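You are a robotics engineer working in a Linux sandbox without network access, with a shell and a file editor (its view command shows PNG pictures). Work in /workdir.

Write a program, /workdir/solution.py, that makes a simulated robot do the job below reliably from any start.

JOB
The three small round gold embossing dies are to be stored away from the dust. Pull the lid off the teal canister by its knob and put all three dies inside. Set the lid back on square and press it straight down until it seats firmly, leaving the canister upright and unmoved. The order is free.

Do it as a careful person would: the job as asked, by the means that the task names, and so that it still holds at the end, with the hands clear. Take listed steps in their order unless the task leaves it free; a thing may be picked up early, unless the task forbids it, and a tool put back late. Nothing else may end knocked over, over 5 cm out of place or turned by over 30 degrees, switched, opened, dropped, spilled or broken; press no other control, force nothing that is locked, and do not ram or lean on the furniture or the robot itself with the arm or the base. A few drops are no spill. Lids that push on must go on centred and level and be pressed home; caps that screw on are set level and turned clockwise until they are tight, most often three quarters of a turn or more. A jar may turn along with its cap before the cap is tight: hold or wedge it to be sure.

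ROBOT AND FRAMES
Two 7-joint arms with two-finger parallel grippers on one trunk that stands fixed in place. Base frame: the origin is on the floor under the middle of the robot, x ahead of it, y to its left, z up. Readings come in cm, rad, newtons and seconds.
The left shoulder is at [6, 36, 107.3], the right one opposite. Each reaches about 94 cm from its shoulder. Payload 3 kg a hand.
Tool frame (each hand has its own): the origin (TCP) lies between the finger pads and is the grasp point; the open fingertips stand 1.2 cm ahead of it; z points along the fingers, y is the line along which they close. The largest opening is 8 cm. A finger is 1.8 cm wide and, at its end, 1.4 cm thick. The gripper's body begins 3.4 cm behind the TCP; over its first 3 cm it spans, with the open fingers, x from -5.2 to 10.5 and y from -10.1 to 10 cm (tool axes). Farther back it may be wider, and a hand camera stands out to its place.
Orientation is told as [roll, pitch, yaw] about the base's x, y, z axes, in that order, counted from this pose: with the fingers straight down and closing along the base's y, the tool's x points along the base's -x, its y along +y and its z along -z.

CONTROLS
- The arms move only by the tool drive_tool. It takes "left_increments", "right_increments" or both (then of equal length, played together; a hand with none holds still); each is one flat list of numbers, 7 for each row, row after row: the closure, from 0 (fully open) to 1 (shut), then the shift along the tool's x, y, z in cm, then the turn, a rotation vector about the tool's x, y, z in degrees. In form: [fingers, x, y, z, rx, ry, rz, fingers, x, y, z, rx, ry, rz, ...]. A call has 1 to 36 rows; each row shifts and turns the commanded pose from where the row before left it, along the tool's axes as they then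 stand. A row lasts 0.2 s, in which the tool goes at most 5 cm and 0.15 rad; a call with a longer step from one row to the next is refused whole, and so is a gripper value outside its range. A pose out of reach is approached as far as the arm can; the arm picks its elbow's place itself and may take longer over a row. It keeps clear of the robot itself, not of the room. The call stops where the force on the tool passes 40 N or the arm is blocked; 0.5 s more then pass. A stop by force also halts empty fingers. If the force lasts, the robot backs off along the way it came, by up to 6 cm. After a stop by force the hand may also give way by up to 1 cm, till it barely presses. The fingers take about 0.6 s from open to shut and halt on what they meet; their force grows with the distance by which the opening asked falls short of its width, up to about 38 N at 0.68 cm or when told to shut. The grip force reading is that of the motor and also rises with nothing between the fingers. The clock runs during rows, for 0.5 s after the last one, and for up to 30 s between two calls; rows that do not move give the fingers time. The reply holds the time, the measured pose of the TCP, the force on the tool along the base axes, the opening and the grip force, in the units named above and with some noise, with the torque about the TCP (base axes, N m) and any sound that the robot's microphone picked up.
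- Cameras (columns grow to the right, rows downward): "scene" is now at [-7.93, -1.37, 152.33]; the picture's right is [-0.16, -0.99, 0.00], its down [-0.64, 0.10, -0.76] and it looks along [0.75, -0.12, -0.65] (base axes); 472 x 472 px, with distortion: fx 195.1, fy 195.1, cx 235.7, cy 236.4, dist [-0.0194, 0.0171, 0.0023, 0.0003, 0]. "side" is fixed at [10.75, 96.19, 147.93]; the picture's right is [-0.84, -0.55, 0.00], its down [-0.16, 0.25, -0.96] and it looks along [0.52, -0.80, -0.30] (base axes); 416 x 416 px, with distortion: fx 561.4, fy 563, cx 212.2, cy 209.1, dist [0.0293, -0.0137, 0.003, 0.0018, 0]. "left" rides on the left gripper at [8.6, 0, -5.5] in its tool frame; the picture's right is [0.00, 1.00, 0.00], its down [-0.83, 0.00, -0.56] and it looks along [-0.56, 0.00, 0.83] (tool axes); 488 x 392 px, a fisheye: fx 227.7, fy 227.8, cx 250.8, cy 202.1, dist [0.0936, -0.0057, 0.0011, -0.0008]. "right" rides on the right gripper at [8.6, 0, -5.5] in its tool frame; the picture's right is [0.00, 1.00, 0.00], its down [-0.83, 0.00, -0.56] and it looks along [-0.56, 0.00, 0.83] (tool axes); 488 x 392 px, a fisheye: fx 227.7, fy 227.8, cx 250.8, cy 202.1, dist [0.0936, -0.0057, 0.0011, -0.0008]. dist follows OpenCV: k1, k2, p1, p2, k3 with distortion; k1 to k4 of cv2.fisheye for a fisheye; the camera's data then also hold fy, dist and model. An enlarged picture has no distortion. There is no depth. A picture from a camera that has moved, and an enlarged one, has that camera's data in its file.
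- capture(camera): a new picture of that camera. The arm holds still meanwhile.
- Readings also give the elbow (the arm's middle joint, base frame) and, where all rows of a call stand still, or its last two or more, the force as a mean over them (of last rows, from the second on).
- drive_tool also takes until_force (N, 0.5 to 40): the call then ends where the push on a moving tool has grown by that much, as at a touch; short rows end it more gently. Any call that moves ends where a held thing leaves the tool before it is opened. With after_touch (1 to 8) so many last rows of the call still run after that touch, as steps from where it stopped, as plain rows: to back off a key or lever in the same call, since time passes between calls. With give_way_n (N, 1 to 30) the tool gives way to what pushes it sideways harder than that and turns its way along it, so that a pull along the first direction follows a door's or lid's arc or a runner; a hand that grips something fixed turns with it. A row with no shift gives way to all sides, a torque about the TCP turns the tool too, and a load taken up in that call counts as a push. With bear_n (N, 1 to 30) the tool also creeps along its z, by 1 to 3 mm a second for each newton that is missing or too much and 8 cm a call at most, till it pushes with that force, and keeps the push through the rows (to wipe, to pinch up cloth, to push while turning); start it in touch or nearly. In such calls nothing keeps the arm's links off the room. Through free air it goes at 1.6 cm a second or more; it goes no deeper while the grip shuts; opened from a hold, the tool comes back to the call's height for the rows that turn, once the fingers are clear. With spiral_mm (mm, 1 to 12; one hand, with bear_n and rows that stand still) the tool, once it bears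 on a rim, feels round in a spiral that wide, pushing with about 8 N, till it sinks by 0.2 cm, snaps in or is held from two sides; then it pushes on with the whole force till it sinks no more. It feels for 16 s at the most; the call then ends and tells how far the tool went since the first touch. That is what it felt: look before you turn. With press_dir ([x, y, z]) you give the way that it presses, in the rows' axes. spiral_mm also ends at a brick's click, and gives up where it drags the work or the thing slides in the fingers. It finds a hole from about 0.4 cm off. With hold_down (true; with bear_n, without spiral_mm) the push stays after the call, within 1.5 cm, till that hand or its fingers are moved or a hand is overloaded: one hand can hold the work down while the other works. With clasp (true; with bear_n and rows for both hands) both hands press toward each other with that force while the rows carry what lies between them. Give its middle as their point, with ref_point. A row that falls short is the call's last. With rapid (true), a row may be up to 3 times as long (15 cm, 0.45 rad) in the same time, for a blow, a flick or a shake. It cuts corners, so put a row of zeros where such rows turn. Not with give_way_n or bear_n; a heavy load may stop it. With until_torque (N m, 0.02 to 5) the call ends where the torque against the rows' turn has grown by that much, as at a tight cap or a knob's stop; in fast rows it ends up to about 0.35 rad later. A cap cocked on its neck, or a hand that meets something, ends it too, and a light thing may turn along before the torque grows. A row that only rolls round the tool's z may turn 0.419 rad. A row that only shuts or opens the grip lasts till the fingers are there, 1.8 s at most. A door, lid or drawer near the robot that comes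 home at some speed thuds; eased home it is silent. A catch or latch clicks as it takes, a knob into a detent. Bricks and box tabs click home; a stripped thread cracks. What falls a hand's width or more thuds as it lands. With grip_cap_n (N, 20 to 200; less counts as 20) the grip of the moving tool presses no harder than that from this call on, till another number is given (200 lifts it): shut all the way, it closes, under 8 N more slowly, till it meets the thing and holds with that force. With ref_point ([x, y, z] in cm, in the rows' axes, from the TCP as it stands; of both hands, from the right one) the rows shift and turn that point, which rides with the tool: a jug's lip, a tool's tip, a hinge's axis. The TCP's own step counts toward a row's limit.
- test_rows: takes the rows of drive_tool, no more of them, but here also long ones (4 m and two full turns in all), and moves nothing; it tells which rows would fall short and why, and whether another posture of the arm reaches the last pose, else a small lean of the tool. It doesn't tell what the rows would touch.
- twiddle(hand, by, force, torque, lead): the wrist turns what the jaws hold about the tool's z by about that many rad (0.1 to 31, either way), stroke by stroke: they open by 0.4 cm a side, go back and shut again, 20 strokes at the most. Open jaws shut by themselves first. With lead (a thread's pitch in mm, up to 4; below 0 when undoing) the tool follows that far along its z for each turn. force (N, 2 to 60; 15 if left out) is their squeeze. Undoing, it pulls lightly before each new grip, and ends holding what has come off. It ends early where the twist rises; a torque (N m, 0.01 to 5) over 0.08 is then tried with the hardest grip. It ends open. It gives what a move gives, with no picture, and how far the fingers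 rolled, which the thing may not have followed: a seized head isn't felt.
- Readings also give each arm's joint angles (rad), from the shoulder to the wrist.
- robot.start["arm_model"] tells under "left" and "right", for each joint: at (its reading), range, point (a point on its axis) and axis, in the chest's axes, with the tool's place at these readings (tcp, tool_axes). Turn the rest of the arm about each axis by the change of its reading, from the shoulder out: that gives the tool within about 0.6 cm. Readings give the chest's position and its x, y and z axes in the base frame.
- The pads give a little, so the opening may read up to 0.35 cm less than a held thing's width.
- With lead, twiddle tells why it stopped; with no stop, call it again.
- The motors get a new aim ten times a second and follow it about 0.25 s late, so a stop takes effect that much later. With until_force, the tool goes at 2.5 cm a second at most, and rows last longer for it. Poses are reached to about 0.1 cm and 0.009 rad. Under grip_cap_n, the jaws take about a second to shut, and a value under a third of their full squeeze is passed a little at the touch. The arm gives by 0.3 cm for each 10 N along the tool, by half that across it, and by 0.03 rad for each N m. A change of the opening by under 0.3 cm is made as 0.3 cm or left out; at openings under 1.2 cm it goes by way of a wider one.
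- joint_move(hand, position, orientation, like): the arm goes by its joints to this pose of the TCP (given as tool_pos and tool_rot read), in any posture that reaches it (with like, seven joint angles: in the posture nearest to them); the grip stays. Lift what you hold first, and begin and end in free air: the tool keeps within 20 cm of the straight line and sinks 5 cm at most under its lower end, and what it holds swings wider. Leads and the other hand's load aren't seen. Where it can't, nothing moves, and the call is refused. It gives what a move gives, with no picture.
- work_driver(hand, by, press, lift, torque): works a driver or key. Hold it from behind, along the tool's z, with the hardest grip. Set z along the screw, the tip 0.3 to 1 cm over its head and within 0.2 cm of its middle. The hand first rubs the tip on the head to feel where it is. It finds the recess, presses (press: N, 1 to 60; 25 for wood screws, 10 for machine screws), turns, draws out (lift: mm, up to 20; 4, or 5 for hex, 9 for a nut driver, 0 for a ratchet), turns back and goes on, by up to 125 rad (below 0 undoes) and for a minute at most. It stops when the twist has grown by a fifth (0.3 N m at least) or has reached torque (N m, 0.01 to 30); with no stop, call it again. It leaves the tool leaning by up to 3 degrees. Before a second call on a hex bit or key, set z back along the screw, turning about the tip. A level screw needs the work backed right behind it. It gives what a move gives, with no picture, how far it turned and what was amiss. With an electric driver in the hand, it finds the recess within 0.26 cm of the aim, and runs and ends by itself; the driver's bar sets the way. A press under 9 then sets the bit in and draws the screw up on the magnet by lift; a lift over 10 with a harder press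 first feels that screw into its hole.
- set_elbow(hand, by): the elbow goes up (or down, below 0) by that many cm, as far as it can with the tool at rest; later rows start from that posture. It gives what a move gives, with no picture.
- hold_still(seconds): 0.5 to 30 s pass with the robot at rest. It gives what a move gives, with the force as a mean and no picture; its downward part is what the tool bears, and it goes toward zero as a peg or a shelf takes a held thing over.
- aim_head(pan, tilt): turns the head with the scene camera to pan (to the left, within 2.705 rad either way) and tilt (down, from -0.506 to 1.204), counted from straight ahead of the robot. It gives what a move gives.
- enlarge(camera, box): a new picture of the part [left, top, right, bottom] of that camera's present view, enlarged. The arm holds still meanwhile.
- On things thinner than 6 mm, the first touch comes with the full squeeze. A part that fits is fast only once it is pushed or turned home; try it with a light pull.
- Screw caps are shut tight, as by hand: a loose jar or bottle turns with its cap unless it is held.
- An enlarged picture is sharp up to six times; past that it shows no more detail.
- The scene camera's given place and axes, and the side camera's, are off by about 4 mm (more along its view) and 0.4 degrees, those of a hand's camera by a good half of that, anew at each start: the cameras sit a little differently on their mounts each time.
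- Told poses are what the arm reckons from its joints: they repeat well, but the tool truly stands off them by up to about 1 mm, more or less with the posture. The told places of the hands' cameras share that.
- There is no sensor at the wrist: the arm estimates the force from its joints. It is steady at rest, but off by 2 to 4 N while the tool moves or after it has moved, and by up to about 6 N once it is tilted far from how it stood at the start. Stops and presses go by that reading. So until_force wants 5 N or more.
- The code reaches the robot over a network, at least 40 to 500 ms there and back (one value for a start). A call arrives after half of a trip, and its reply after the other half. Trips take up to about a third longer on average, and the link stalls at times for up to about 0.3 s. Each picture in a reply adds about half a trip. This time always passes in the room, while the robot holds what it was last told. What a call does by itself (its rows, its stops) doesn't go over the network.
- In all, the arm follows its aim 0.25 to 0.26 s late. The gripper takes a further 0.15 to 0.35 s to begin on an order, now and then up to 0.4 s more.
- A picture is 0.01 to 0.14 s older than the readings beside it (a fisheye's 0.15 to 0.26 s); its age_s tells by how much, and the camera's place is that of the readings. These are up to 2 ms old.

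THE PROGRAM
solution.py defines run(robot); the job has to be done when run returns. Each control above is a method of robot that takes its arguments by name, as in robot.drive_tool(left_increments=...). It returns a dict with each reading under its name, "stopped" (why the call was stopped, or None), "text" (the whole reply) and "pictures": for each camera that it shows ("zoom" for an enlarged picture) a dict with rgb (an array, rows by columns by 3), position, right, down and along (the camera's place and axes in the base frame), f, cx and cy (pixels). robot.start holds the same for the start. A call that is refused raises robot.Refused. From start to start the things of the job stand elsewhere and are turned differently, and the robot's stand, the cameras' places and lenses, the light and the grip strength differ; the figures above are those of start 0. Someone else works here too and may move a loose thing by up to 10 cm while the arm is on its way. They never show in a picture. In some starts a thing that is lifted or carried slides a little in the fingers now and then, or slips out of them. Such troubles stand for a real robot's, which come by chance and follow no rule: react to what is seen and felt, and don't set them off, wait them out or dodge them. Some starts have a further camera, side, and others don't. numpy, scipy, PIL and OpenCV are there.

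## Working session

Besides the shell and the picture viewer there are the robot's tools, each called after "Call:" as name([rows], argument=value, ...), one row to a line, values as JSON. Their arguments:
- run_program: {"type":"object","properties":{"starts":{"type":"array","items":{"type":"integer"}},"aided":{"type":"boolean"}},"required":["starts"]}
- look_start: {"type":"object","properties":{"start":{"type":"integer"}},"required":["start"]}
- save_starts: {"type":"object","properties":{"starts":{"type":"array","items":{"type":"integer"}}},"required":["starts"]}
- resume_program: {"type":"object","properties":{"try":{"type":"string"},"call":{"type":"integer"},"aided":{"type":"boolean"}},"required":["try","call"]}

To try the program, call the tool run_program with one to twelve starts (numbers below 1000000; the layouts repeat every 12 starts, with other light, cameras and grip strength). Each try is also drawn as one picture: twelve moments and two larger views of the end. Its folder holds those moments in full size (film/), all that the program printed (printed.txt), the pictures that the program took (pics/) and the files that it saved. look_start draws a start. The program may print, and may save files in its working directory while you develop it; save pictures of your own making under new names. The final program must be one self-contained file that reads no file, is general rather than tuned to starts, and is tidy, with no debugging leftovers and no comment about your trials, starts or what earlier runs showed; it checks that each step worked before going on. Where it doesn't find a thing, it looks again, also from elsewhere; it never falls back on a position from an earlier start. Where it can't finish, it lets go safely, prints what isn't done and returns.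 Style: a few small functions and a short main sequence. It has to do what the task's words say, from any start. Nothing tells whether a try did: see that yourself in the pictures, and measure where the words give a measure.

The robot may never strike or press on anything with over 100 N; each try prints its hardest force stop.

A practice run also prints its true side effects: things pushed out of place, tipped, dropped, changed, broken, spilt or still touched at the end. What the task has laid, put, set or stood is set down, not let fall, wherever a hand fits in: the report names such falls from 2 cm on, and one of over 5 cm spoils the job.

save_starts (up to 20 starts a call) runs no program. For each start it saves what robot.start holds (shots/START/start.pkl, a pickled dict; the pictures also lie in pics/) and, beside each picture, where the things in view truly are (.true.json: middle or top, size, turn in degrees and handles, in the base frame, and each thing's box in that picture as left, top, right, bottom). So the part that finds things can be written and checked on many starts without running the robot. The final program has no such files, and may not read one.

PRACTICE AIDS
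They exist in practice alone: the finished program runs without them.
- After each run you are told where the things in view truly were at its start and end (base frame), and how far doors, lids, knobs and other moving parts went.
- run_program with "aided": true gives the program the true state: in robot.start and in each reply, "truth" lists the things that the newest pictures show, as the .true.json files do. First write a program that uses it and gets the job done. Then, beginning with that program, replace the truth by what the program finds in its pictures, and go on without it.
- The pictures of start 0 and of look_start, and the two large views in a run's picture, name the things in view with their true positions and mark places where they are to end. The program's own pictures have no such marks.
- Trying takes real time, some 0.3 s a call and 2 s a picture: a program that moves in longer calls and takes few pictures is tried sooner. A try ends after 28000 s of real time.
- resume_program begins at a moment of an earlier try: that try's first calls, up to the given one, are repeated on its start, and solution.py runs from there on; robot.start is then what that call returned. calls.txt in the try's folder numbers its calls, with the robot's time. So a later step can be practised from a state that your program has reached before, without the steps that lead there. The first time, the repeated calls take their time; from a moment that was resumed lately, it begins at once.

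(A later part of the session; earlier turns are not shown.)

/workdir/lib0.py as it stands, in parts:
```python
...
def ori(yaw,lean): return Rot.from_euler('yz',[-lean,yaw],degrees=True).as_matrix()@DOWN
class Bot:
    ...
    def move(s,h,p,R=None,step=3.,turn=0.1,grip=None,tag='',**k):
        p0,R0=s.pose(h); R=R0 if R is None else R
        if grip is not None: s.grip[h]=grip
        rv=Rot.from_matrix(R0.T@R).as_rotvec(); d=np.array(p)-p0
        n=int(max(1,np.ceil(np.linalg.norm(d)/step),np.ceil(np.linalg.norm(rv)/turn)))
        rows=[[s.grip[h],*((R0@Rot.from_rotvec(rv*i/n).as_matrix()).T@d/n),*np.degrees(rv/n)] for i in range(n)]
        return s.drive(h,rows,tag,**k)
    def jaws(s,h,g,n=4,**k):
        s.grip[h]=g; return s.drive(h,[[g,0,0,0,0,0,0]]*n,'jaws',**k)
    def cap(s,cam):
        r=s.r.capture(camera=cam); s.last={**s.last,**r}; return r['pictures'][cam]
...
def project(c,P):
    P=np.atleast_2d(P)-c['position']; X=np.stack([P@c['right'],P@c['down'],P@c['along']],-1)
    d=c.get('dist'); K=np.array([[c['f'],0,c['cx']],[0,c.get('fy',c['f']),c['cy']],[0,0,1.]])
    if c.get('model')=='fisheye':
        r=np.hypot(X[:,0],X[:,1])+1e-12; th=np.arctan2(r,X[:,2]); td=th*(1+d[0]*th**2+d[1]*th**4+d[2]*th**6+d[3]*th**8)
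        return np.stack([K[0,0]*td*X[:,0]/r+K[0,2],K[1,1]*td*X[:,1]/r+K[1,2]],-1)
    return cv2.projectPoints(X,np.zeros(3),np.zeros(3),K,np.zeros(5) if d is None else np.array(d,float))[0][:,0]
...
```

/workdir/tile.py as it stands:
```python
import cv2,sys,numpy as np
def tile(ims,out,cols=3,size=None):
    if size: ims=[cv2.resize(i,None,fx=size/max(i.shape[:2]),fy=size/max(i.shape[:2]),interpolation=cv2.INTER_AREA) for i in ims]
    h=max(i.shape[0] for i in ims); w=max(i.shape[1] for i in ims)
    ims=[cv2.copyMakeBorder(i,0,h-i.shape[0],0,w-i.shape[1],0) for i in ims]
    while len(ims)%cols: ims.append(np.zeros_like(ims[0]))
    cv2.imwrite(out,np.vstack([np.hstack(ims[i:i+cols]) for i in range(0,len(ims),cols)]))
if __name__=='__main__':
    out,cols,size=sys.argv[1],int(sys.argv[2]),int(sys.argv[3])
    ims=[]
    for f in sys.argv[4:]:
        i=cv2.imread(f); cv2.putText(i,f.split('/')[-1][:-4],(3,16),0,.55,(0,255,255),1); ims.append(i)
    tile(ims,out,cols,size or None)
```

View /workdir/runs/010_start30/film.png

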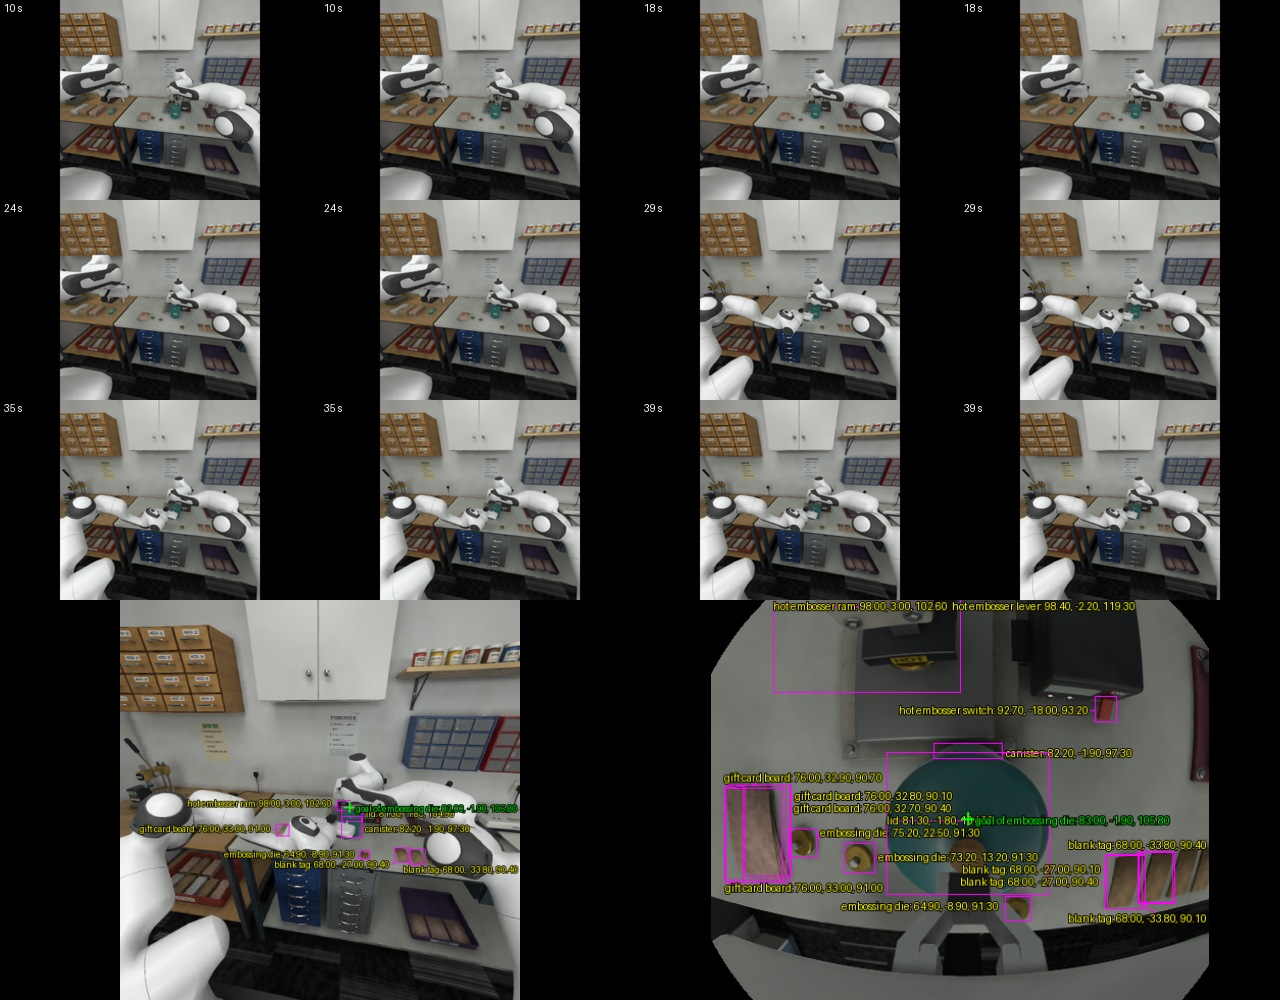

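```bash
cd /workdir && diff runs/010_start30/solution.py solution.py | head -20; for r in 004_start25 004_start30 005_start25 006_start25 007_start30 008_start26 009_start25; do echo == $r; cut -c1-260 runs/$r/printed.txt | head -40; done | head -150
```

```text
== 004_start25
[above] t=10.0 right p=[66.81, -6.81, 117.43] r=[0.3, -7.2, -0.1] F=[0.7, 1.0, -1.7] T=[-0.05, 0.04, 0.06] w=4.4 g=0.1 q4=1.44 stop=None
     T canister [72.2, -6.8, 97.3] -90.0 7 [90.0, 104.6] 
     T lid [71.3, -6.8, 104.8] -90.0 7 [101.9, 107.6] [[71.1, -6.8, 106.5]]
[] t=12.0 right p=[70.72, -6.89, 109.62] r=[-0.3, -7.1, -0.1] F=[0.3, 1.0, -0.7] T=[-0.01, 0.04, 0.13] w=4.4 g=0.1 q4=1.428 stop=None
[] t=13.8 right p=[71.03, -6.76, 106.69] r=[0.0, -6.8, -0.1] F=[1.7, 1.1, -0.8] T=[-0.2, 0.17, 0.19] w=4.4 g=0.0 q4=1.464 stop=None
[jaws] t=15.8 right p=[71.03, -6.8, 106.76] r=[0.0, -6.9, -0.1] F=[0.3, -0.1, -1.8] T=[0.1, 0.04, 0.2] w=1.9 g=41.7 q4=1.464 stop=None
[pull] t=17.1 right p=[71.02, -6.8, 106.87] r=[0.0, -6.8, -0.1] F=[1.7, 0.6, -0.4] T=[0.06, 0.23, 0.06] w=1.9 g=42.5 q4=1.463 stop=None
     ['heard: pop']
[pull] t=18.4 right p=[71.02, -6.79, 107.03] r=[0.1, -6.9, -0.1] F=[1.5, 1.3, -1.2] T=[0.04, 0.2, 0.13] w=1.9 g=41.8 q4=1.461 stop=None
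[pull] t=19.8 right p=[71.03, -6.79, 107.13] r=[0.1, -6.9, -0.1] F=[1.5, 0.5, -1.4] T=[0.09, 0.13, 0.11] w=1.9 g=41.5 q4=1.457 stop=None
[lift] t=21.8 right p=[70.45, -6.77, 111.9] r=[0.1, -6.9, -0.1] F=[0.9, 0.9, -1.7] T=[-0.1, 0.18, 0.04] w=0.0 g=32.1 q4=1.389 stop=stopped in row 5 (right hand): the held thing left the tool; the commanded pose is now the measured one
     ['stopped in row 5 (right hand): the held thing left the tool; the commanded pose is now the measured one']
     T canister [72.2, -6.8, 97.3] -90.0 7 [90.0, 104.6] 
[down] t=24.2 right p=[70.97, -6.77, 107.46] r=[0.1, -6.9, -0.1] F=[0.6, 0.9, -1.3] T=[-0.06, 0.07, 0.22] w=0.0 g=31.9 q4=1.454 stop=None
     ['heard: thud']
[push] t=25.6 right p=[70.96, -6.77, 107.34] r=[0.1, -6.9, -0.1] F=[1.4, 0.5, -1.8] T=[-0.02, 0.22, 0.23] w=0.0 g=31.9 q4=1.456 stop=None
[push] t=26.9 right p=[71.08, -6.76, 107.12] r=[0.1, -6.9, -0.1] F=[0.0, 1.4, -2.3] T=[-0.12, -0.02, 0.09] w=0.0 g=32.0 q4=1.456 stop=None
[push] t=28.2 right p=[71.08, -6.76, 107.01] r=[0.1, -6.8, -0.1] F=[0.8, 1.9, -1.6] T=[-0.14, 0.07, -0.01] w=0.0 g=32.3 q4=1.457 stop=None
[push] t=29.6 right p=[71.07, -6.76, 106.86] r=[0.1, -6.8, -0.1] F=[1.9, 1.3, -2.0] T=[-0.09, 0.17, 0.14] w=0.0 g=32.5 q4=1.459 stop=None
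[push] t=31.0 right p=[71.09, -6.77, 106.67] r=[0.1, -6.8, -0.1] F=[1.9, 0.0, -1.8] T=[0.01, 0.28, 0.26] w=0.0 g=32.3 q4=1.463 stop=None
[push] t=32.3 right p=[71.06, -6.76, 106.57] r=[0.1, -6.8, -0.1] F=[2.3, 0.3, -2.5] T=[0.06, 0.32, 0.18] w=0.0 g=32.1 q4=1.464 stop=None
[push] t=33.7 right p=[71.05, -6.79, 106.39] r=[0.1, -6.8, -0.1] F=[2.1, 0.6, -1.9] T=[-0.04, 0.23, 0.05] w=0.0 g=31.7 q4=1.468 stop=None
[push] t=35.0 right p=[71.12, -6.75, 106.25] r=[0.1, -6.9, -0.1] F=[2.5, 0.7, -1.8] T=[-0.07, 0.22, 0.15] w=0.0 g=31.8 q4=1.468 stop=None
[push] t=36.4 right p=[71.13, -6.76, 106.11] r=[0.1, -6.8, -0.1] F=[2.5, 0.4, -2.4] T=[0.02, 0.22, 0.08] w=0.0 g=32.2 q4=1.47 stop=None
[push] t=37.7 right p=[71.23, -6.77, 105.98] r=[0.1, -6.8, -0.1] F=[1.5, -0.3, -1.8] T=[0.03, 0.15, 0.14] w=0.0 g=31.7 q4=1.468 stop=None
[jaws] t=39.9 right p=[71.23, -6.77, 105.99] r=[0.1, -6.9, -0.1] F=[1.5, -0.3, -1.6] T=[0.03, 0.15, 0.13] w=4.4 g=0.0 q4=1.468 stop=None
[] t=41.6 right p=[66.72, -6.77, 117.39] r=[0.1, -6.8, -0.1] F=[1.4, 0.9, -1.7] T=[-0.03, 0.16, 0.19] w=4.4 g=0.1 q4=1.435 stop=None
     T canister [72.2, -6.8, 97.3] -90.0 7 [90.0, 104.6] 
== 004_start30
[above] t=9.8 right p=[76.62, -1.72, 117.41] r=[-0.1, -21.9, 0.2] F=[0.2, -0.1, 1.1] T=[-0.18, 0.17, 0.07] w=4.42 g=0.0 q4=1.068 stop=None
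     T canister [82.2, -1.8, 97.3] -90.0 7 [90.0, 104.6] 
     T lid [81.3, -1.8, 104.8] -90.0 7 [101.9, 107.6] [[81.1, -1.8, 106.5]]
[] t=11.7 right p=[80.74, -1.76, 109.44] r=[-0.1, -21.9, 0.2] F=[0.7, 0.6, 1.7] T=[-0.32, 0.18, 0.06] w=4.42 g=0.0 q4=0.988 stop=None
[] t=13.4 right p=[81.12, -1.8, 106.84] r=[-0.1, -22.0, -0.3] F=[0.5, 0.4, 2.5] T=[-0.17, 0.19, 0.12] w=4.42 g=0.0 q4=1.021 stop=None
[jaws] t=15.3 right p=[81.1, -1.8, 106.85] r=[-0.1, -21.9, -0.3] F=[0.3, 0.7, 2.7] T=[-0.23, 0.11, 0.16] w=1.92 g=31.3 q4=1.021 stop=None
     ['heard: pop']
[pull] t=16.5 right p=[81.11, -1.84, 106.9] r=[-0.1, -21.9, -0.3] F=[0.1, 0.7, 0.6] T=[-0.16, 0.05, 0.16] w=1.92 g=31.9 q4=1.021 stop=None
[pull] t=17.8 right p=[81.09, -1.81, 107.06] r=[-0.1, -21.9, -0.3] F=[0.7, 0.9, 0.5] T=[-0.28, 0.1, 0.0] w=1.92 g=31.5 q4=1.016 stop=None
[pull] t=19.1 right p=[81.11, -1.82, 107.24] r=[-0.1, -21.9, -0.3] F=[0.8, 0.5, -0.4] T=[-0.26, 0.11, 0.01] w=1.92 g=31.8 q4=1.012 stop=None
[lift] t=20.9 right p=[80.45, -1.81, 111.98] r=[-0.1, -21.9, -0.3] F=[0.4, -0.1, -0.3] T=[-0.23, 0.05, -0.01] w=0.0 g=23.4 q4=0.935 stop=stopped in row 5 (right hand): the held thing left the tool; the commanded pose is now the measured one
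     ['stopped in row 5 (right hand): the held thing left the tool; the commanded pose is now the measured one']
     T canister [82.2, -1.8, 97.3] -90.0 7 [89.9, 104.6] 
[down] t=23.2 right p=[81.01, -1.83, 107.47] r=[-0.1, -21.9, -0.3] F=[1.3, 0.1, 1.6] T=[-0.17, 0.24, 0.2] w=0.0 g=23.3 q4=1.016 stop=None
     ['heard: thud']
[push] t=24.4 right p=[80.98, -1.8, 107.37] r=[-0.1, -21.9, -0.3] F=[-0.1, -0.4, 3.1] T=[-0.06, 0.18, 0.25] w=0.0 g=23.0 q4=1.019 stop=None
[push] t=25.7 right p=[80.98, -1.8, 107.28] r=[-0.1, -21.9, -0.3] F=[0.6, -0.7, 3.0] T=[-0.01, 0.15, 0.25] w=0.0 g=23.5 q4=1.021 stop=None
[push] t=27.0 right p=[81.1, -1.8, 107.05] r=[-0.1, -21.9, -0.3] F=[-0.3, 0.2, 2.3] T=[-0.29, 0.09, 0.23] w=0.0 g=22.6 q4=1.016 stop=None
[push] t=28.2 right p=[81.08, -1.77, 106.96] r=[-0.1, -21.9, -0.3] F=[-0.2, 0.2, 2.1] T=[-0.27, 0.15, 0.21] w=0.0 g=23.1 q4=1.019 stop=None
[push] t=29.5 right p=[81.06, -1.76, 106.83] r=[-0.1, -21.9, -0.3] F=[-0.3, 0.2, 2.3] T=[-0.27, 0.11, 0.26] w=0.0 g=23.1 q4=1.023 stop=None
[push] t=30.7 right p=[81.07, -1.78, 106.61] r=[-0.1, -21.9, -0.3] F=[0.4, 0.4, 2.5] T=[-0.28, 0.23, 0.35] w=0.0 g=23.4 q4=1.028 stop=None
[push] t=32.0 right p=[81.08, -1.86, 106.52] r=[-0.1, -21.9, -0.3] F=[1.3, 0.8, 2.7] T=[-0.27, 0.29, 0.24] w=0.0 g=23.1 q4=1.033 stop=None
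[push] t=33.3 right p=[81.09, -1.85, 106.36] r=[-0.1, -21.9, -0.3] F=[0.9, 0.6, 2.5] T=[-0.27, 0.25, 0.31] w=0.0 g=23.2 q4=1.035 stop=None
[push] t=34.5 right p=[81.14, -1.84, 106.21] r=[-0.1, -21.9, -0.3] F=[1.7, 0.3, 1.5] T=[-0.26, 0.37, 0.26] w=0.0 g=23.5 q4=1.033 stop=None
[push] t=35.8 right p=[81.16, -1.82, 106.07] r=[-0.1, -21.9, -0.3] F=[1.6, 0.1, 1.5] T=[-0.19, 0.3, 0.24] w=0.0 g=23.4 q4=1.037 stop=None
[jaws] t=37.7 right p=[81.15, -1.81, 106.06] r=[-0.1, -21.9, -0.3] F=[1.6, 0.0, 1.5] T=[-0.18, 0.31, 0.23] w=4.38 g=0.1 q4=1.037 stop=None
[] t=39.6 right p=[76.66, -1.84, 117.5] r=[0.0, -22.1, 0.2] F=[0.9, 0.7, 1.8] T=[-0.14, 0.31, 0.13] w=4.38 g=0.1 q4=1.077 stop=None
     T canister [82.2, -1.8, 97.3] -90.0 7 [89.9, 104.6] 
== 005_start25
20.7 [70.91, -6.8, 107.82] 1.9 41.7  [([71.1, -6.9, 105.8], 7, [70.9, -6.9, 107.5])]
22.0 [70.84, -6.82, 108.28] 1.9 42.1  [([71.1, -6.9, 106.4], 7, [70.8, -6.9, 108.1])]
23.3 [70.74, -6.8, 108.99] 1.9 41.9  [([71.0, -6.9, 106.9], 7, [70.8, -6.9, 108.7])]
24.7 [70.7, -6.82, 109.48] 1.9 41.6  [([70.9, -6.9, 107.6], 7, [70.7, -6.9, 109.3])]
26.0 [70.61, -6.82, 110.15] 1.9 42.0  [([70.8, -6.9, 108.2], 7, [70.6, -6.9, 109.9])]
27.3 [70.6, -6.84, 110.73] 1.9 42.5  [([70.8, -6.9, 108.8], 7, [70.6, -6.9, 110.5])]
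28.5 [70.48, -6.79, 111.39] 1.15 0.1  [([63.2, -5.2, 100.8], 61, [61.7, -4.9, 101.6])]
29.4 [70.49, -6.83, 111.39] 0.0 32.4 stopped in r []
== 006_start25
22.0 [70.55, -6.83, 111.65] 0.0 stopped in r
22.0 [([48.2, -3.0, 90.8], 73)]
22.0 []
22.0 []
22.0 []
22.0 []
22.0 []
== 007_start30
21.1 [80.43, -1.77, 111.83] 0.0 stopped in r
21.1 []
21.1 []
21.1 []
21.1 []
21.1 []
21.1 []
== 008_start26
21.0 [([70.6, -11.9, 105.5], 17)]
21.0 [([70.6, -11.9, 105.5], 17)]
28.0 [([69.5, -11.8, 105.5], 22)]
28.0 [([69.5, -11.8, 105.5], 22)]
34.7 []
34.7 []
== 009_start25
pre ['heard: pop']
pre2 ['left hand out of reach, approached as far as the arm can: row 4 (row 4: joint 5, 7 at its end (1 is at the shoulder); short by 1.8 cm and 0.017 rad)']
guard ['left hand out of reach, approached as far as the arm can: row 5 (row 5: joint 5, 7 at its end (1 is at the shoulder); short by 1.0 cm and 0.017 rad)']
[ 65.61521187  -5.24708573 104.26900731] [63.85, -4.61, 104.66] [2.63, -0.956, -1.803, 2.129, -2.859, 1.222, 2.07] [0.082, 0.501, 0.449, 1.457, -0.293, 1.134, -2.559]
37.7 [70.48, -6.84, 111.66] 1.9 
37.7 [([72.2, -6.8, 97.3], 7), ([70.6, -6.9, 109.8], 7)]
37.7 [([72.2, -6.8, 97.3], 7), ([70.6, -6.9, 109.7], 7)]
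```

```bash
cd /workdir && cat > exp_drop.py <<'EOF'
def run(robot):
    b=Bot(robot); h='right'
    b.note=lambda *a:None
    def T(n):
        x=[t for t in b.last['truth'] if t['name']==n]
        return x[0] if x else None
    b.cap(h)
    ax=-ori(0,7)[:,2]
    k=np.array(T('lid')['handles'][0]); c0=np.array(T('canister')['centre'])
    R=ori(0,7 if k[0]<73 else 15 if k[0]<78 else 22)
    b.move(h,k+ax*10+[-3,0,0],R,grip=.45)
    rng=np.random.default_rng(int(abs(k[0]*10+k[1]*100)))
    for trial in range(14):
        b.cap(h); L=T('lid'); C=T('canister')
        if L is None or L['centre'][2]<103: break
        kk=np.array(L['handles'][0]); home=k+np.array(C['centre'])-c0
        la=kk-np.array(L['centre']); la/=np.linalg.norm(la)
        if abs(L['tilt']-7)<2 and np.linalg.norm(kk-home)<.4: la=ax
        Q=Rot.align_vectors([la],[ax])[0].as_matrix()
        b.move(h,kk+la*3,Q@R,grip=.45); b.move(h,kk+la*.3,Q@R,step=1,until_force=8); b.jaws(h,1.)
        if la is not ax:
            b.move(h,kk+la*2.,Q@R,step=1); b.move(h,home+ax*2.8,R,step=1); b.move(h,home+ax*.5,R,step=.4,until_force=8); b.jaws(h,.45); b.cap(h)
            print('   reset',T('lid')['centre'],T('lid')['tilt'],T('canister')['centre'])
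            b.move(h,home+ax*5,R); continue
        H=rng.choice([3.5,4.5,5.5]); dx=rng.choice([0,.2,.4])
        b.move(h,home+ax*1.8,R,step=1); b.move(h,home+[dx,0,.3+H],R,step=1); b.cap(h); pre=T('lid')
        b.jaws(h,.65); b.move(h,home+ax*9+[-2,0,0],R); b.cap(h); L=T('lid')
        print(H,dx,np.round(np.array(pre['handles'][0])-home,1),pre['tilt'],'->',L and (np.round(np.array(L['handles'][0])-home,1),L['tilt']),np.round(np.array(T('canister')['centre'])-c0,1))
EOF
cat lib0.py exp_drop.py > solution.py
```

```text
(no output)
```

Call:
run_program(starts=[26,27], aided=true)

```text
start 26: the program ran to its end; ended at 165 s after 142 calls; force stops 0; side effects: none; picture: runs/011_start26/film.png
truly, at the start (base frame, cm): canister middle [72.2, -11.8, 97.3], turned -90.0 degrees; embossing die middle [74.0, 2.4, 91.3], turned -179.0 degrees; embossing die middle [60.6, -19.3, 91.3], turned -66.0 degrees; embossing die middle [57.2, -1.2, 91.3], turned 160.0 degrees; lid middle [71.3, -11.8, 104.8], turned -90.0 degrees; gift card board middle [66.0, 23.0, 91.0], turned -95.0 degrees; gift card board middle [66.0, 23.0, 90.7], turned -90.0 degrees; gift card board middle [66.0, 22.7, 90.4], turned -87.0 degrees; gift card board middle [66.0, 22.8, 90.1], turned -86.0 degrees
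truly, at the end (base frame, cm): canister middle [72.2, -11.8, 97.3], turned -88.0 degrees; embossing die middle [74.0, 2.4, 91.3], turned -179.0 degrees; embossing die middle [60.6, -19.3, 91.3], turned -66.0 degrees; embossing die middle [57.2, -1.2, 91.3], turned 160.0 degrees; lid middle [71.3, -11.8, 104.9], turned -93.0 degrees; hot embosser lever middle [88.4, -12.2, 119.3], turned to -0.0 degrees (shut 0.0, open 90.0); hot embosser ram middle [88.0, -7.0, 102.6], slid to -0.0 (shut -0.2, open 4.1); hot embosser switch middle [82.7, -28.0, 93.2], turned to -0.0 degrees (shut 0.0, open 48.0); blank tag middle [58.0, -37.0, 90.4], turned -92.0 degrees; blank tag middle [58.0, -37.0, 90.1], turned -87.0 degrees; blank tag middle [58.0, -43.8, 90.4], turned -91.0 degrees; blank tag middle [58.0, -43.8, 90.1], turned -92.0 degrees; gift card board middle [66.0, 23.0, 91.0], turned -95.0 degrees; gift card board middle [66.0, 22.7, 90.4], turned -87.0 degrees; gift card board middle [66.0, 23.0, 90.7], turned -90.0 degrees; gift card board middle [66.0, 22.8, 90.1], turned -86.0 degrees
truly, parts that move: hot embosser lever turns from 0 (shut) to 90 (open) degrees: -0 at the start, -0 to -0 on the way, -0 at the end; hot embosser ram slides from -2 (shut) to 41 (open) mm: -0 at the start, -0 to -0 on the way, -0 at the end; hot embosser switch turns from 0 (shut) to 48 (open) degrees: -0 at the start, -0 to -0 on the way, -0 at the end; top grey drawer cabinet drawer slides from 0 (shut) to 315 (open) mm: 0 at the start, 0 to 0 on the way, 0 at the end
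3.5 0.2 [0.1 0.1 3.5] 7 -> (array([-0. ,  0. ,  0.1]), 7) [0. 0. 0.]
3.5 0.4 [0.4 0.  3.5] 7 -> (array([-0.1,  0.1,  0.1]), 7) [0. 0. 0.]
3.5 0.0 [0.2 0.  3.5] 7 -> (array([-0.1,  0. ,  0.1]), 7) [0. 0. 0.]
4.5 0.0 [0.1 0.  4.5] 7 -> (array([-0. ,  0.1,  0.1]), 7) [0.  0.1 0. ]
5.5 0.2 [0.3 0.1 5.5] 7 -> (array([1. , 0. , 0.9]), 5) [0.  0.1 0. ]
   reset [71.3, -11.7, 104.9] 7 [72.2, -11.7, 97.3]
5.5 0.2 [0.2 0.1 5.5] 7 -> (array([-0.1,  0. ,  0.1]), 7) [0.  0.1 0. ]
4.5 0.4 [0.5 0.  4.7] 7 -> (array([1.5, 0.1, 1. ]), 6) [0.  0.1 0. ]
   reset [71.3, -11.8, 104.9] 7 [72.2, -11.8, 97.3]
4.5 0.2 [0.2 0.1 4.6] 7 -> (array([-0. ,  0. ,  0.1]), 7) [0. 0. 0.]
3.5 0.0 [-0.   0.1  3.5] 7 -> (array([-0.1,  0. ,  0.1]), 7) [-0.1  0.   0. ]
5.5 0.0 [-0.1  0.   5.5] 7 -> (array([ 0.1,  0. , -0.1]), 7) [0. 0. 0.]
3.5 0.2 [-0.1  0.   0.1] 7 -> (array([-0.1,  0. ,  0.1]), 7) [0. 0. 0.]
5.5 0.0 [-0.   0.1  5.5] 7 -> (array([-0. ,  0. ,  0.1]), 7) [0. 0. 0.]

start 27: the program ran to its end; ended at 192 s after 142 calls; force stops 0; side effects: none; picture: runs/011_start27/film.png
truly, at the start (base frame, cm): canister middle [77.2, 3.2, 97.3], turned -90.0 degrees; embossing die middle [73.1, 17.7, 91.3], turned -161.0 degrees; embossing die middle [62.3, -15.5, 91.3], turned 126.0 degrees; embossing die middle [61.9, 10.3, 91.3], turned 178.0 degrees; blank tag middle [63.0, -28.8, 90.4], turned -91.0 degrees; tag punch lever middle [89.8, -45.2, 112.2], turned to -0.0 degrees (shut 0.0, open 70.0); blank tag middle [63.0, -22.0, 90.4], turned -92.0 degrees; blank tag middle [63.0, -28.8, 90.1], turned -92.0 degrees; blank tag middle [63.0, -22.0, 90.1], turned -87.0 degrees; blank tag middle [63.0, -35.6, 90.4], turned -89.0 degrees; blank tag middle [63.0, -35.6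, 90.1], turned -93.0 degrees; lid middle [76.3, 3.2, 104.8], turned -90.0 degrees; blank tag middle [63.0, -42.4, 90.4], turned -91.0 degrees
truly, at the end (base frame, cm): canister middle [77.2, 3.3, 97.3], turned -90.0 degrees; embossing die middle [73.1, 17.7, 91.3], turned -161.0 degrees; embossing die middle [62.3, -15.5, 91.3], turned 126.0 degrees; embossing die middle [61.9, 10.3, 91.3], turned 178.0 degrees; lid middle [76.3, 3.2, 104.9], turned -87.0 degrees; hot embosser lever middle [93.4, 2.8, 119.3], turned to -0.0 degrees (shut 0.0, open 90.0); hot embosser ram middle [93.0, 8.0, 102.6], slid to -0.0 (shut -0.2, open 4.1); hot embosser switch middle [87.7, -13.0, 93.2], turned to -0.0 degrees (shut 0.0, open 48.0); blank tag middle [63.0, -22.0, 90.4], turned -92.0 degrees; blank tag middle [63.0, -22.0, 90.1], turned -87.0 degrees; gift card board middle [71.0, 38.0, 91.0], turned -95.0 degrees; gift card board middle [71.0, 37.7, 90.4], turned -87.0 degrees; gift card board middle [71.0, 38.0, 90.7], turned -90.0 degrees; blank tag middle [63.0, -28.8, 90.4], turned -91.0 degrees; gift card board middle [71.0, 37.8, 90.1], turned -86.0 degrees; blank tag middle [63.0, -28.8, 90.1], turned -92.0 degrees
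truly, parts that move: tag punch lever turns from 0 (shut) to 70 (open) degrees: -0 at the start, -0 to -0 on the way, -0 at the end; hot embosser lever turns from 0 (shut) to 90 (open) degrees: -0 at the start, -0 to -0 on the way, -0 at the end; hot embosser ram slides from -2 (shut) to 41 (open) mm: -0 at the start, -0 to -0 on the way, -0 at the end; hot embosser switch turns from 0 (shut) to 48 (open) degrees: -0 at the start, -0 to -0 on the way, -0 at the end; top grey drawer cabinet drawer slides from 0 (shut) to 315 (open) mm: 0 at the start, 0 to 0 on the way, 0 at the end
4.5 0.2 [0.1 0.  4.6] 7 -> (array([-0. ,  0. ,  0.1]), 7) [0. 0. 0.]
5.5 0.4 [ 0.4 -0.1  5.5] 7 -> (array([-0. ,  0.1,  0.1]), 7) [0. 0. 0.]
4.5 0.2 [ 0.1 -0.1  4.5] 7 -> (array([ 0.7, -0.2,  0.8]), 4) [0.  0.1 0. ]
   reset [76.3, 3.2, 104.9] 7 [77.2, 3.3, 97.3]
4.5 0.0 [-0.  -0.1  0.1] 7 -> (array([-0. , -0.1,  0.1]), 7) [0.  0.1 0. ]
5.5 0.4 [-0.  -0.1  0.1] 7 -> (array([-0. , -0.1,  0.1]), 7) [0.  0.1 0. ]
3.5 0.0 [-0.  -0.1  0.1] 7 -> (array([-0. , -0.1,  0.1]), 7) [0.  0.1 0. ]
5.5 0.4 [-0.  -0.1  0.1] 7 -> (array([-0. , -0.1,  0.1]), 7) [0.  0.1 0. ]
3.5 0.0 [-0.  -0.1  0.1] 7 -> (array([-0. , -0.1,  0.1]), 7) [0.  0.1 0. ]
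4.5 0.4 [-0.  -0.1  0.1] 7 -> (array([-0. , -0.1,  0.1]), 7) [0.  0.1 0. ]
4.5 0.4 [-0.  -0.1  0.1] 7 -> (array([-0. , -0.1,  0.1]), 7) [0.  0.1 0. ]
4.5 0.2 [-0.  -0.1  0.1] 7 -> (array([-0. , -0.1,  0.1]), 7) [0.  0.1 0. ]
5.5 0.4 [-0.  -0.1  0.1] 7 -> (array([-0. , -0.1,  0.1]), 7) [0.  0.1 0. ]
3.5 0.4 [-0.  -0.1  0.1] 7 -> (array([-0. , -0.1,  0.1]), 7) [0.  0.1 0. ]
```

```bash
cd /workdir && sed -n 30,62p runs/011_start27/calls.txt | tr '\n' ';'; ls runs/011_start27/pics | grep png | tr '\n' ' '; cd runs/011_start27/pics; python3 ../../../tile.py ../../../v/a.png 3 420 $(ls *.png | sed -n 10,18p)
```

```text
30 44.9 s drive_tool;31 46.2 s drive_tool;32 46.6 s capture;33 47.2 s capture;34 49.0 s drive_tool;35 51.4 s drive_tool;36 53.5 s drive_tool;37 55.2 s drive_tool;38 56.5 s drive_tool;39 57.9 s drive_tool;40 60.0 s drive_tool;41 60.4 s capture;42 61.7 s drive_tool;43 62.1 s capture;44 63.4 s drive_tool;45 64.6 s drive_tool;46 66.8 s drive_tool;47 67.9 s drive_tool;48 69.4 s drive_tool;49 69.8 s capture;50 72.2 s drive_tool;51 73.4 s drive_tool;52 73.8 s capture;53 74.4 s capture;54 76.3 s drive_tool;55 77.7 s drive_tool;56 79.8 s drive_tool;57 81.0 s drive_tool;58 82.6 s drive_tool;59 83.0 s capture;60 85.4 s drive_tool;61 86.7 s drive_tool;62 87.1 s capture;000_left.png 000_right.png 000_scene.png 000_side.png 001_right.png 003_right.png 011_right.png 015_right.png 016_right.png 023_right.png 027_right.png 028_right.png 036_right.png 039_right.png 040_right.png 051_right.png 053_right.png 060_right.png 064_right.png 065_right.png 072_right.png 076_right.png 077_right.png 085_right.png 088_right.png 090_right.png 097_right.png 101_right.png 102_right.png 109_right.png 113_right.png 114_right.png 121_right.png 124_right.png 125_right.png 132_right.png 136_right.png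 137_right.png 144_right.png 147_right.png 148_right.png 155_right.png 158_right.png 160_right.png 166_right.png 170_right.png 
```

View /workdir/v/a.png

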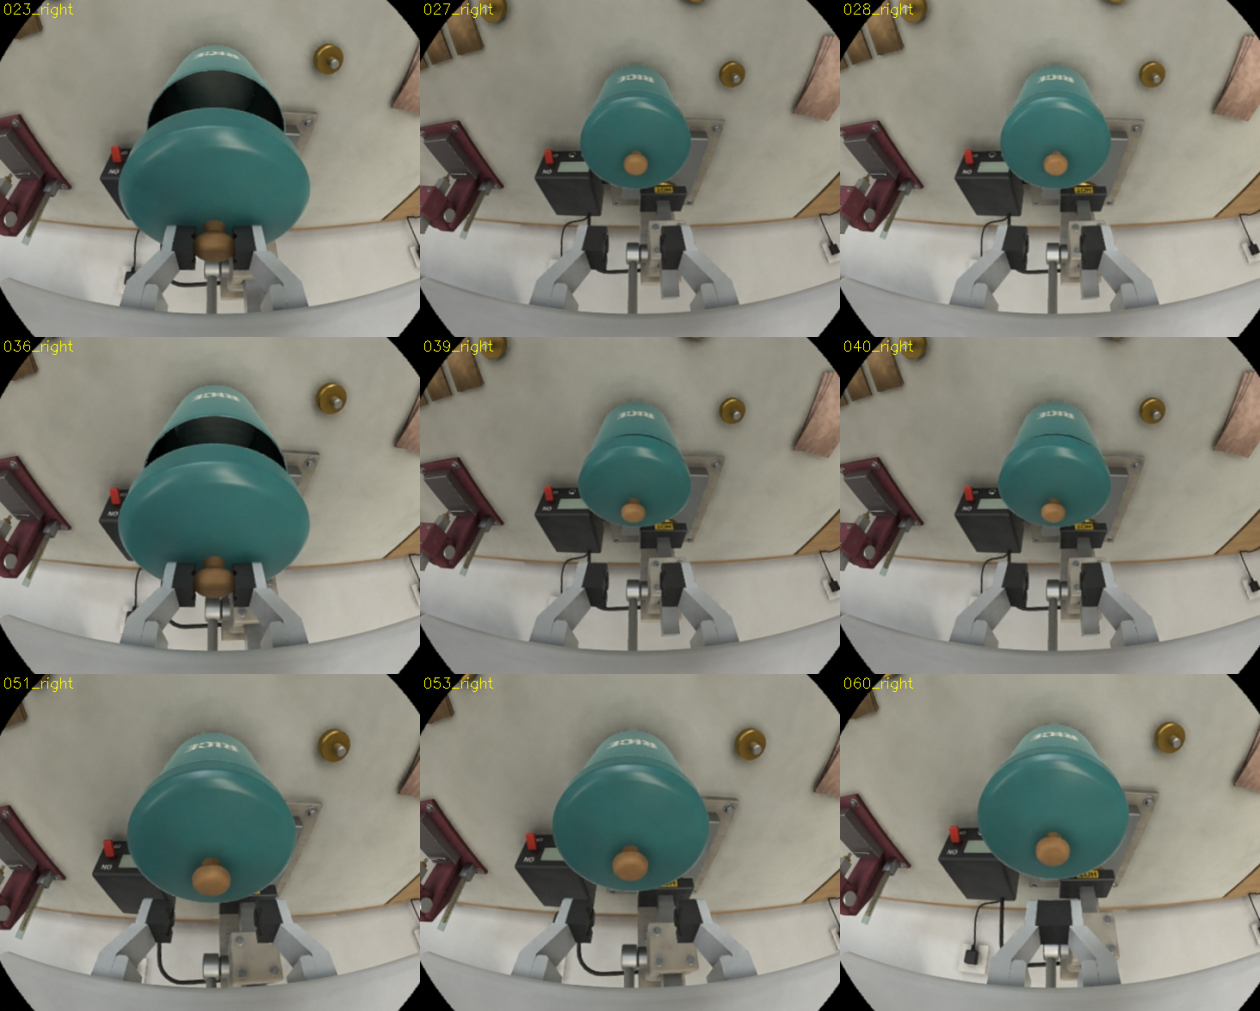

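```bash
cd /workdir && cat > x.py <<'EOF'
def run(robot):
    b=Bot(robot); h='right'; b.grip[h]=.45
    ax=-ori(0,7)[:,2]; k=np.array([76.1,3.2,106.6]); R=ori(0,15)
    b.move(h,k+ax*3,R); print(b.last['right_joint angles'],b.last['right_elbow'])
    b.move(h,k+ax*.3,R,step=1,until_force=8); print(b.last['right_joint angles'],b.last['right_elbow'])
    b.move(h,k+ax*.3,R,step=1,until_force=12); print(b.last['right_joint angles'],b.last['right_elbow'])
EOF
cat lib0.py x.py > solution.py
```

```text
(no output)
```

Call:
resume_program(try="011_start27", call=53, aided=true)

```text
start 27: the program ran to its end; ended at 79 s after 3 calls; force stops 0; side effects: none; picture: runs/012_start27/film.png
truly, at the start (base frame, cm): canister middle [77.2, 3.2, 97.3], turned -90.0 degrees; embossing die middle [73.1, 17.7, 91.3], turned -161.0 degrees; embossing die middle [62.3, -15.5, 91.3], turned 126.0 degrees; embossing die middle [61.9, 10.3, 91.3], turned 178.0 degrees; blank tag middle [63.0, -28.8, 90.4], turned -91.0 degrees; tag punch lever middle [89.8, -45.2, 112.2], turned to -0.0 degrees (shut 0.0, open 70.0); blank tag middle [63.0, -22.0, 90.4], turned -92.0 degrees; blank tag middle [63.0, -28.8, 90.1], turned -92.0 degrees; blank tag middle [63.0, -22.0, 90.1], turned -87.0 degrees; blank tag middle [63.0, -35.6, 90.4], turned -89.0 degrees; blank tag middle [63.0, -35.6, 90.1], turned -93.0 degrees; lid middle [76.3, 3.2, 104.8], turned -90.0 degrees; blank tag middle [63.0, -42.4, 90.4], turned -91.0 degrees
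truly, at the end (base frame, cm): canister middle [77.2, 3.3, 97.3], turned -90.0 degrees; embossing die middle [73.1, 17.7, 91.3], turned -161.0 degrees; embossing die middle [62.3, -15.5, 91.3], turned 126.0 degrees; embossing die middle [61.9, 10.3, 91.3], turned 178.0 degrees; lid middle [76.3, 3.2, 104.9], turned -87.0 degrees; hot embosser ram middle [93.0, 8.0, 102.6], slid to -0.0 (shut -0.2, open 4.1); hot embosser lever middle [93.4, 2.8, 119.3], turned to -0.0 degrees (shut 0.0, open 90.0); hot embosser switch middle [87.7, -13.0, 93.2], turned to -0.0 degrees (shut 0.0, open 48.0); blank tag middle [63.0, -22.0, 90.4], turned -92.0 degrees; blank tag middle [63.0, -22.0, 90.1], turned -87.0 degrees; gift card board middle [71.0, 38.0, 91.0], turned -95.0 degrees; gift card board middle [71.0, 37.7, 90.4], turned -87.0 degrees; top grey drawer cabinet drawer middle [74.9, 0.0, 70.1], slid to 0.0 (shut 0.0, open 31.5); gift card board middle [71.0, 38.0, 90.7], turned -90.0 degrees; gift card board middle [71.0, 37.8, 90.1], turned -86.0 degrees; blank tag middle [63.0, -28.8, 90.4], turned -91.0 degrees
truly, parts that move: tag punch lever turns from 0 (shut) to 70 (open) degrees: -0 at the start, -0 to -0 on the way, -0 at the end; hot embosser lever turns from 0 (shut) to 90 (open) degrees: -0 at the start, -0 to -0 on the way, -0 at the end; hot embosser ram slides from -2 (shut) to 41 (open) mm: -0 at the start, -0 to -0 on the way, -0 at the end; hot embosser switch turns from 0 (shut) to 48 (open) degrees: -0 at the start, -0 to -0 on the way, -0 at the end; top grey drawer cabinet drawer slides from 0 (shut) to 315 (open) mm: 0 at the start, 0 to 0 on the way, 0 at the end
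[] t=76.3 right p=[76.21, 3.44, 111.16] r=[-0.1, -14.8, 0.0] F=[-0.6, -0.9, 1.1] T=[0.07, -0.27, -0.07] w=4.4 g=0.0 q4=0.117 stop=None
     ['right hand out of reach, approached as far as the arm can: row 1 (row 1: joint 4 at its end (1 is at the shoulder); short by 1.6 cm and 0.0 rad)']
[0.55, 1.192, -0.035, 0.117, -0.101, 1.609, 0.525] [33.79, -19.3, 111.31]
[] t=77.7 right p=[76.28, 3.46, 110.34] r=[-0.1, -14.8, 0.0] F=[-0.8, -1.9, 2.7] T=[0.28, -0.26, 0.04] w=4.4 g=0.0 q4=0.093 stop=None
     ['right hand out of reach, approached as far as the arm can: row 2 (row 2: joint 4 at its end (1 is at the shoulder); short by 1.0 cm and 0.0 rad)']
[0.548, 1.216, -0.035, 0.093, -0.101, 1.611, 0.525] [33.91, -19.31, 110.5]
[] t=79.2 right p=[76.43, 3.47, 109.55] r=[-0.1, -14.3, 0.0] F=[-1.1, -0.3, 2.1] T=[0.05, -0.08, -0.02] w=4.4 g=0.1 q4=0.101 stop=None
     ['right hand out of reach, approached as far as the arm can: row 2 (row 2: joint 4 at its end (1 is at the shoulder); short by 1.0 cm and 0.0 rad)']
[0.539, 1.222, 0.077, 0.101, -0.206, 1.604, 0.529] [33.61, -18.71, 110.41]
```

```bash
cd /workdir && cat > t1.py <<'EOF'
import pickle,numpy as np
from kin import *
np.set_printoptions(precision=2,suppress=True,linewidth=200)
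for s in range(0,20,3):
    d=pickle.load(open(f'shots/{s}/start.pkl','rb')); print(s,d['chest position'],d['chest axes'][0],d['left_tool_pos'],d['right_tool_pos'],list(d['pictures']))
m=d['arm_model']['right']
for k in m: print(k,np.array(m[k]).tolist())
print(np.array(d['arm_model']['left']['point']).tolist())
for s in range(24,36):
    D=pickle.load(open(f'runs/004_start{s}/data.pkl','rb'))
    T={}
    for k in ('l0','r0','l1','r1'):
        for t in D[k]['truth']: T[(t['name'],tuple(t['centre']))]=t
    c=[np.array(k[1]) for k in T if k[0]=='canister'][0]
    print(s,c[:2],[tuple(np.round(np.array(k[1])-c,1)[:2].tolist()) for k in T if k[0]=='embossing die'])
EOF
python3 t1.py
```

```text
0 [-0.01, 0.0, 107.28] [1.0, -0.0004, 0.0] [52.21, 24.34, 132.89] [54.98, -23.27, 132.27] ['scene', 'right', 'left', 'side']
3 [-0.0, -0.02, 107.31] [1.0, -0.0004, 0.0] [49.11, 28.22, 134.09] [52.68, -21.93, 134.27] ['scene', 'right', 'left', 'side']
6 [-0.01, 0.0, 107.3] [1.0, 0.0, 0.0] [51.78, 19.8, 128.67] [46.39, -14.34, 135.6] ['scene', 'right', 'left', 'side']
9 [-0.0, 0.0, 107.3] [1.0, -0.0004, 0.0] [54.93, 27.94, 129.4] [57.18, -24.79, 132.19] ['scene', 'right', 'left', 'side']
12 [0.01, -0.01, 107.31] [1.0, 0.0, 0.0] [52.22, 21.21, 136.42] [46.26, -14.59, 128.52] ['scene', 'right', 'left', 'side']
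15 [0.0, 0.01, 107.29] [1.0, -0.0004, 0.0] [57.69, 29.61, 126.73] [58.26, -17.57, 129.06] ['scene', 'right', 'left', 'side']
18 [-0.0, -0.02, 107.31] [1.0, -0.0004, 0.0] [43.29, 21.9, 136.44] [48.41, -17.22, 130.33] ['scene', 'right', 'left', 'side']
at [0.21729, -0.26215, 0.16458, 1.75458, 0.04259, 1.64602, 0.37996]
range [[-2.86234, 2.86234], [-1.72788, 1.72788], [-2.86234, 2.86234], [0.10472, 3.03687], [-2.86234, 2.86234], [-0.57596, 3.12414], [-3.64774, 2.07694]]
point [[6.0, -36.0, 0.0], [6.0, -36.0, 0.0], [-2.0, -37.77, 30.52], [5.39, -34.75, 32.63], [40.25, -20.46, 43.72], [40.25, -20.46, 43.72], [48.42, -17.2, 33.02]]
axis [[0.0, 0.0, 1.0], [-0.2156, 0.9765, 0.0], [-0.2531, -0.0559, 0.9658], [-0.3673, 0.9291, -0.0425], [0.9262, 0.3696, 0.0748], [-0.3706, 0.9288, 0.0], [-0.0003, -0.0001, -1.0]]
slides [False, False, False, False, False, False, False]
tcp [48.42, -17.2, 23.02]
tool_axes [[-1.0, 0.0003, 0.0003], [0.0003, 1.0, -0.0001], [-0.0003, -0.0001, -1.0]]
[[6.0, 36.0, 0.0], [6.0, 36.0, 0.0], [-5.81, 37.98, 29.24], [1.46, 35.61, 32.34], [34.86, 24.59, 49.82], [34.86, 24.59, 49.82], [43.27, 21.93, 39.13]]
24 [82.2 -1.8] [(5.3, 22.7), (-13.6, -4.3), (-7.3, 18.3)]
25 [72.2 -6.8] [(-5.6, 15.8), (-14.1, -10.8), (-17.1, 10.2)]
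26 [ 72.2 -11.8] [(1.8, 14.2), (-11.6, -7.5), (-15.0, 10.6)]
27 [77.2  3.2] [(-4.1, 14.5), (-14.9, -18.7), (-15.3, 7.1)]
28 [ 77.2 -11.8] [(-3.3, 20.6), (-16.6, -8.9), (-12.3, 4.3)]
29 [ 77.2 -11.8] [(-6.2, 23.5), (-15.3, -1.7), (-15.9, 15.2)]
30 [82.2 -1.8] [(-7.0, 24.3), (-17.3, -7.1), (-9.0, 15.0)]
31 [72.2  3.2] [(-4.4, 12.8), (-10.7, -19.4), (-14.3, 2.5)]
32 [ 77.2 -16.8] [(-7.8, 13.0), (-19.6, -6.9), (-15.3, 5.5)]
33 [82.2 -1.8] [(-4.8, 23.3), (-11.3, -7.1), (-16.5, 14.7)]
34 [72.2  3.2] [(-5.2, 13.5), (-18.3, -15.7), (-11.1, 4.7)]
35 [82.2 -6.8] [(-6.7, 24.9), (-12.1, -6.0), (-20.0, 15.3)]
```

```bash
cd /workdir && cat > t2.py <<'EOF'
import pickle,numpy as np,cv2,time
from lib0 import project
from tile import tile
CELL=.25
GX,GY=np.meshgrid(np.arange(135,30,-CELL),np.arange(75,-75,-CELL),indexing='ij')
def plan(c,z):
    P=np.stack([GX,GY,np.full_like(GX,z)],-1).reshape(-1,3)
    uv=project(c,P).reshape(*GX.shape,2).astype(np.float32)
    return cv2.remap(c['rgb'],uv[...,0],uv[...,1],cv2.INTER_LINEAR)
def cloud(a,b,z0=80.):
    pa,pb=np.array(a['position']),np.array(b['position'])
    if pa[1]<pb[1]: a,b,pa,pb=b,a,pb,pa
    A,B=plan(a,z0),plan(b,z0)
    sg=cv2.StereoSGBM_create(0,96,7,P1=600,P2=4000,disp12MaxDiff=1,uniquenessRatio=12,speckleWindowSize=150,speckleRange=1,mode=cv2.STEREO_SGBM_MODE_HH)
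    d=sg.compute(A,B)/16.
    s=(pa[1]-pb[1])/((pa[1]-pb[1])+d*CELL)
    P=pa+(np.stack([GX,GY,np.full_like(GX,z0)],-1)-pa)*s[...,None]
    return A,P,d>0
ims=[]
for s in (24,27):
    D=pickle.load(open(f'runs/004_start{s}/data.pkl','rb'))
    for a,b in (('l0','l1'),('r0','r1')):
        t=time.time(); A,P,ok=cloud(D[a],D[b]); print(time.time()-t)
        Z=cv2.applyColorMap(np.clip((P[...,2]-85)*8,0,255).astype(np.uint8),cv2.COLORMAP_TURBO); Z[~ok]=0
        ims+=[A[...,::-1],Z]
tile(ims,'v/a.png',2,520)
EOF
python3 t2.py
```

```text
0.2008206844329834
0.12796545028686523
0.12581419944763184
0.13813352584838867
```

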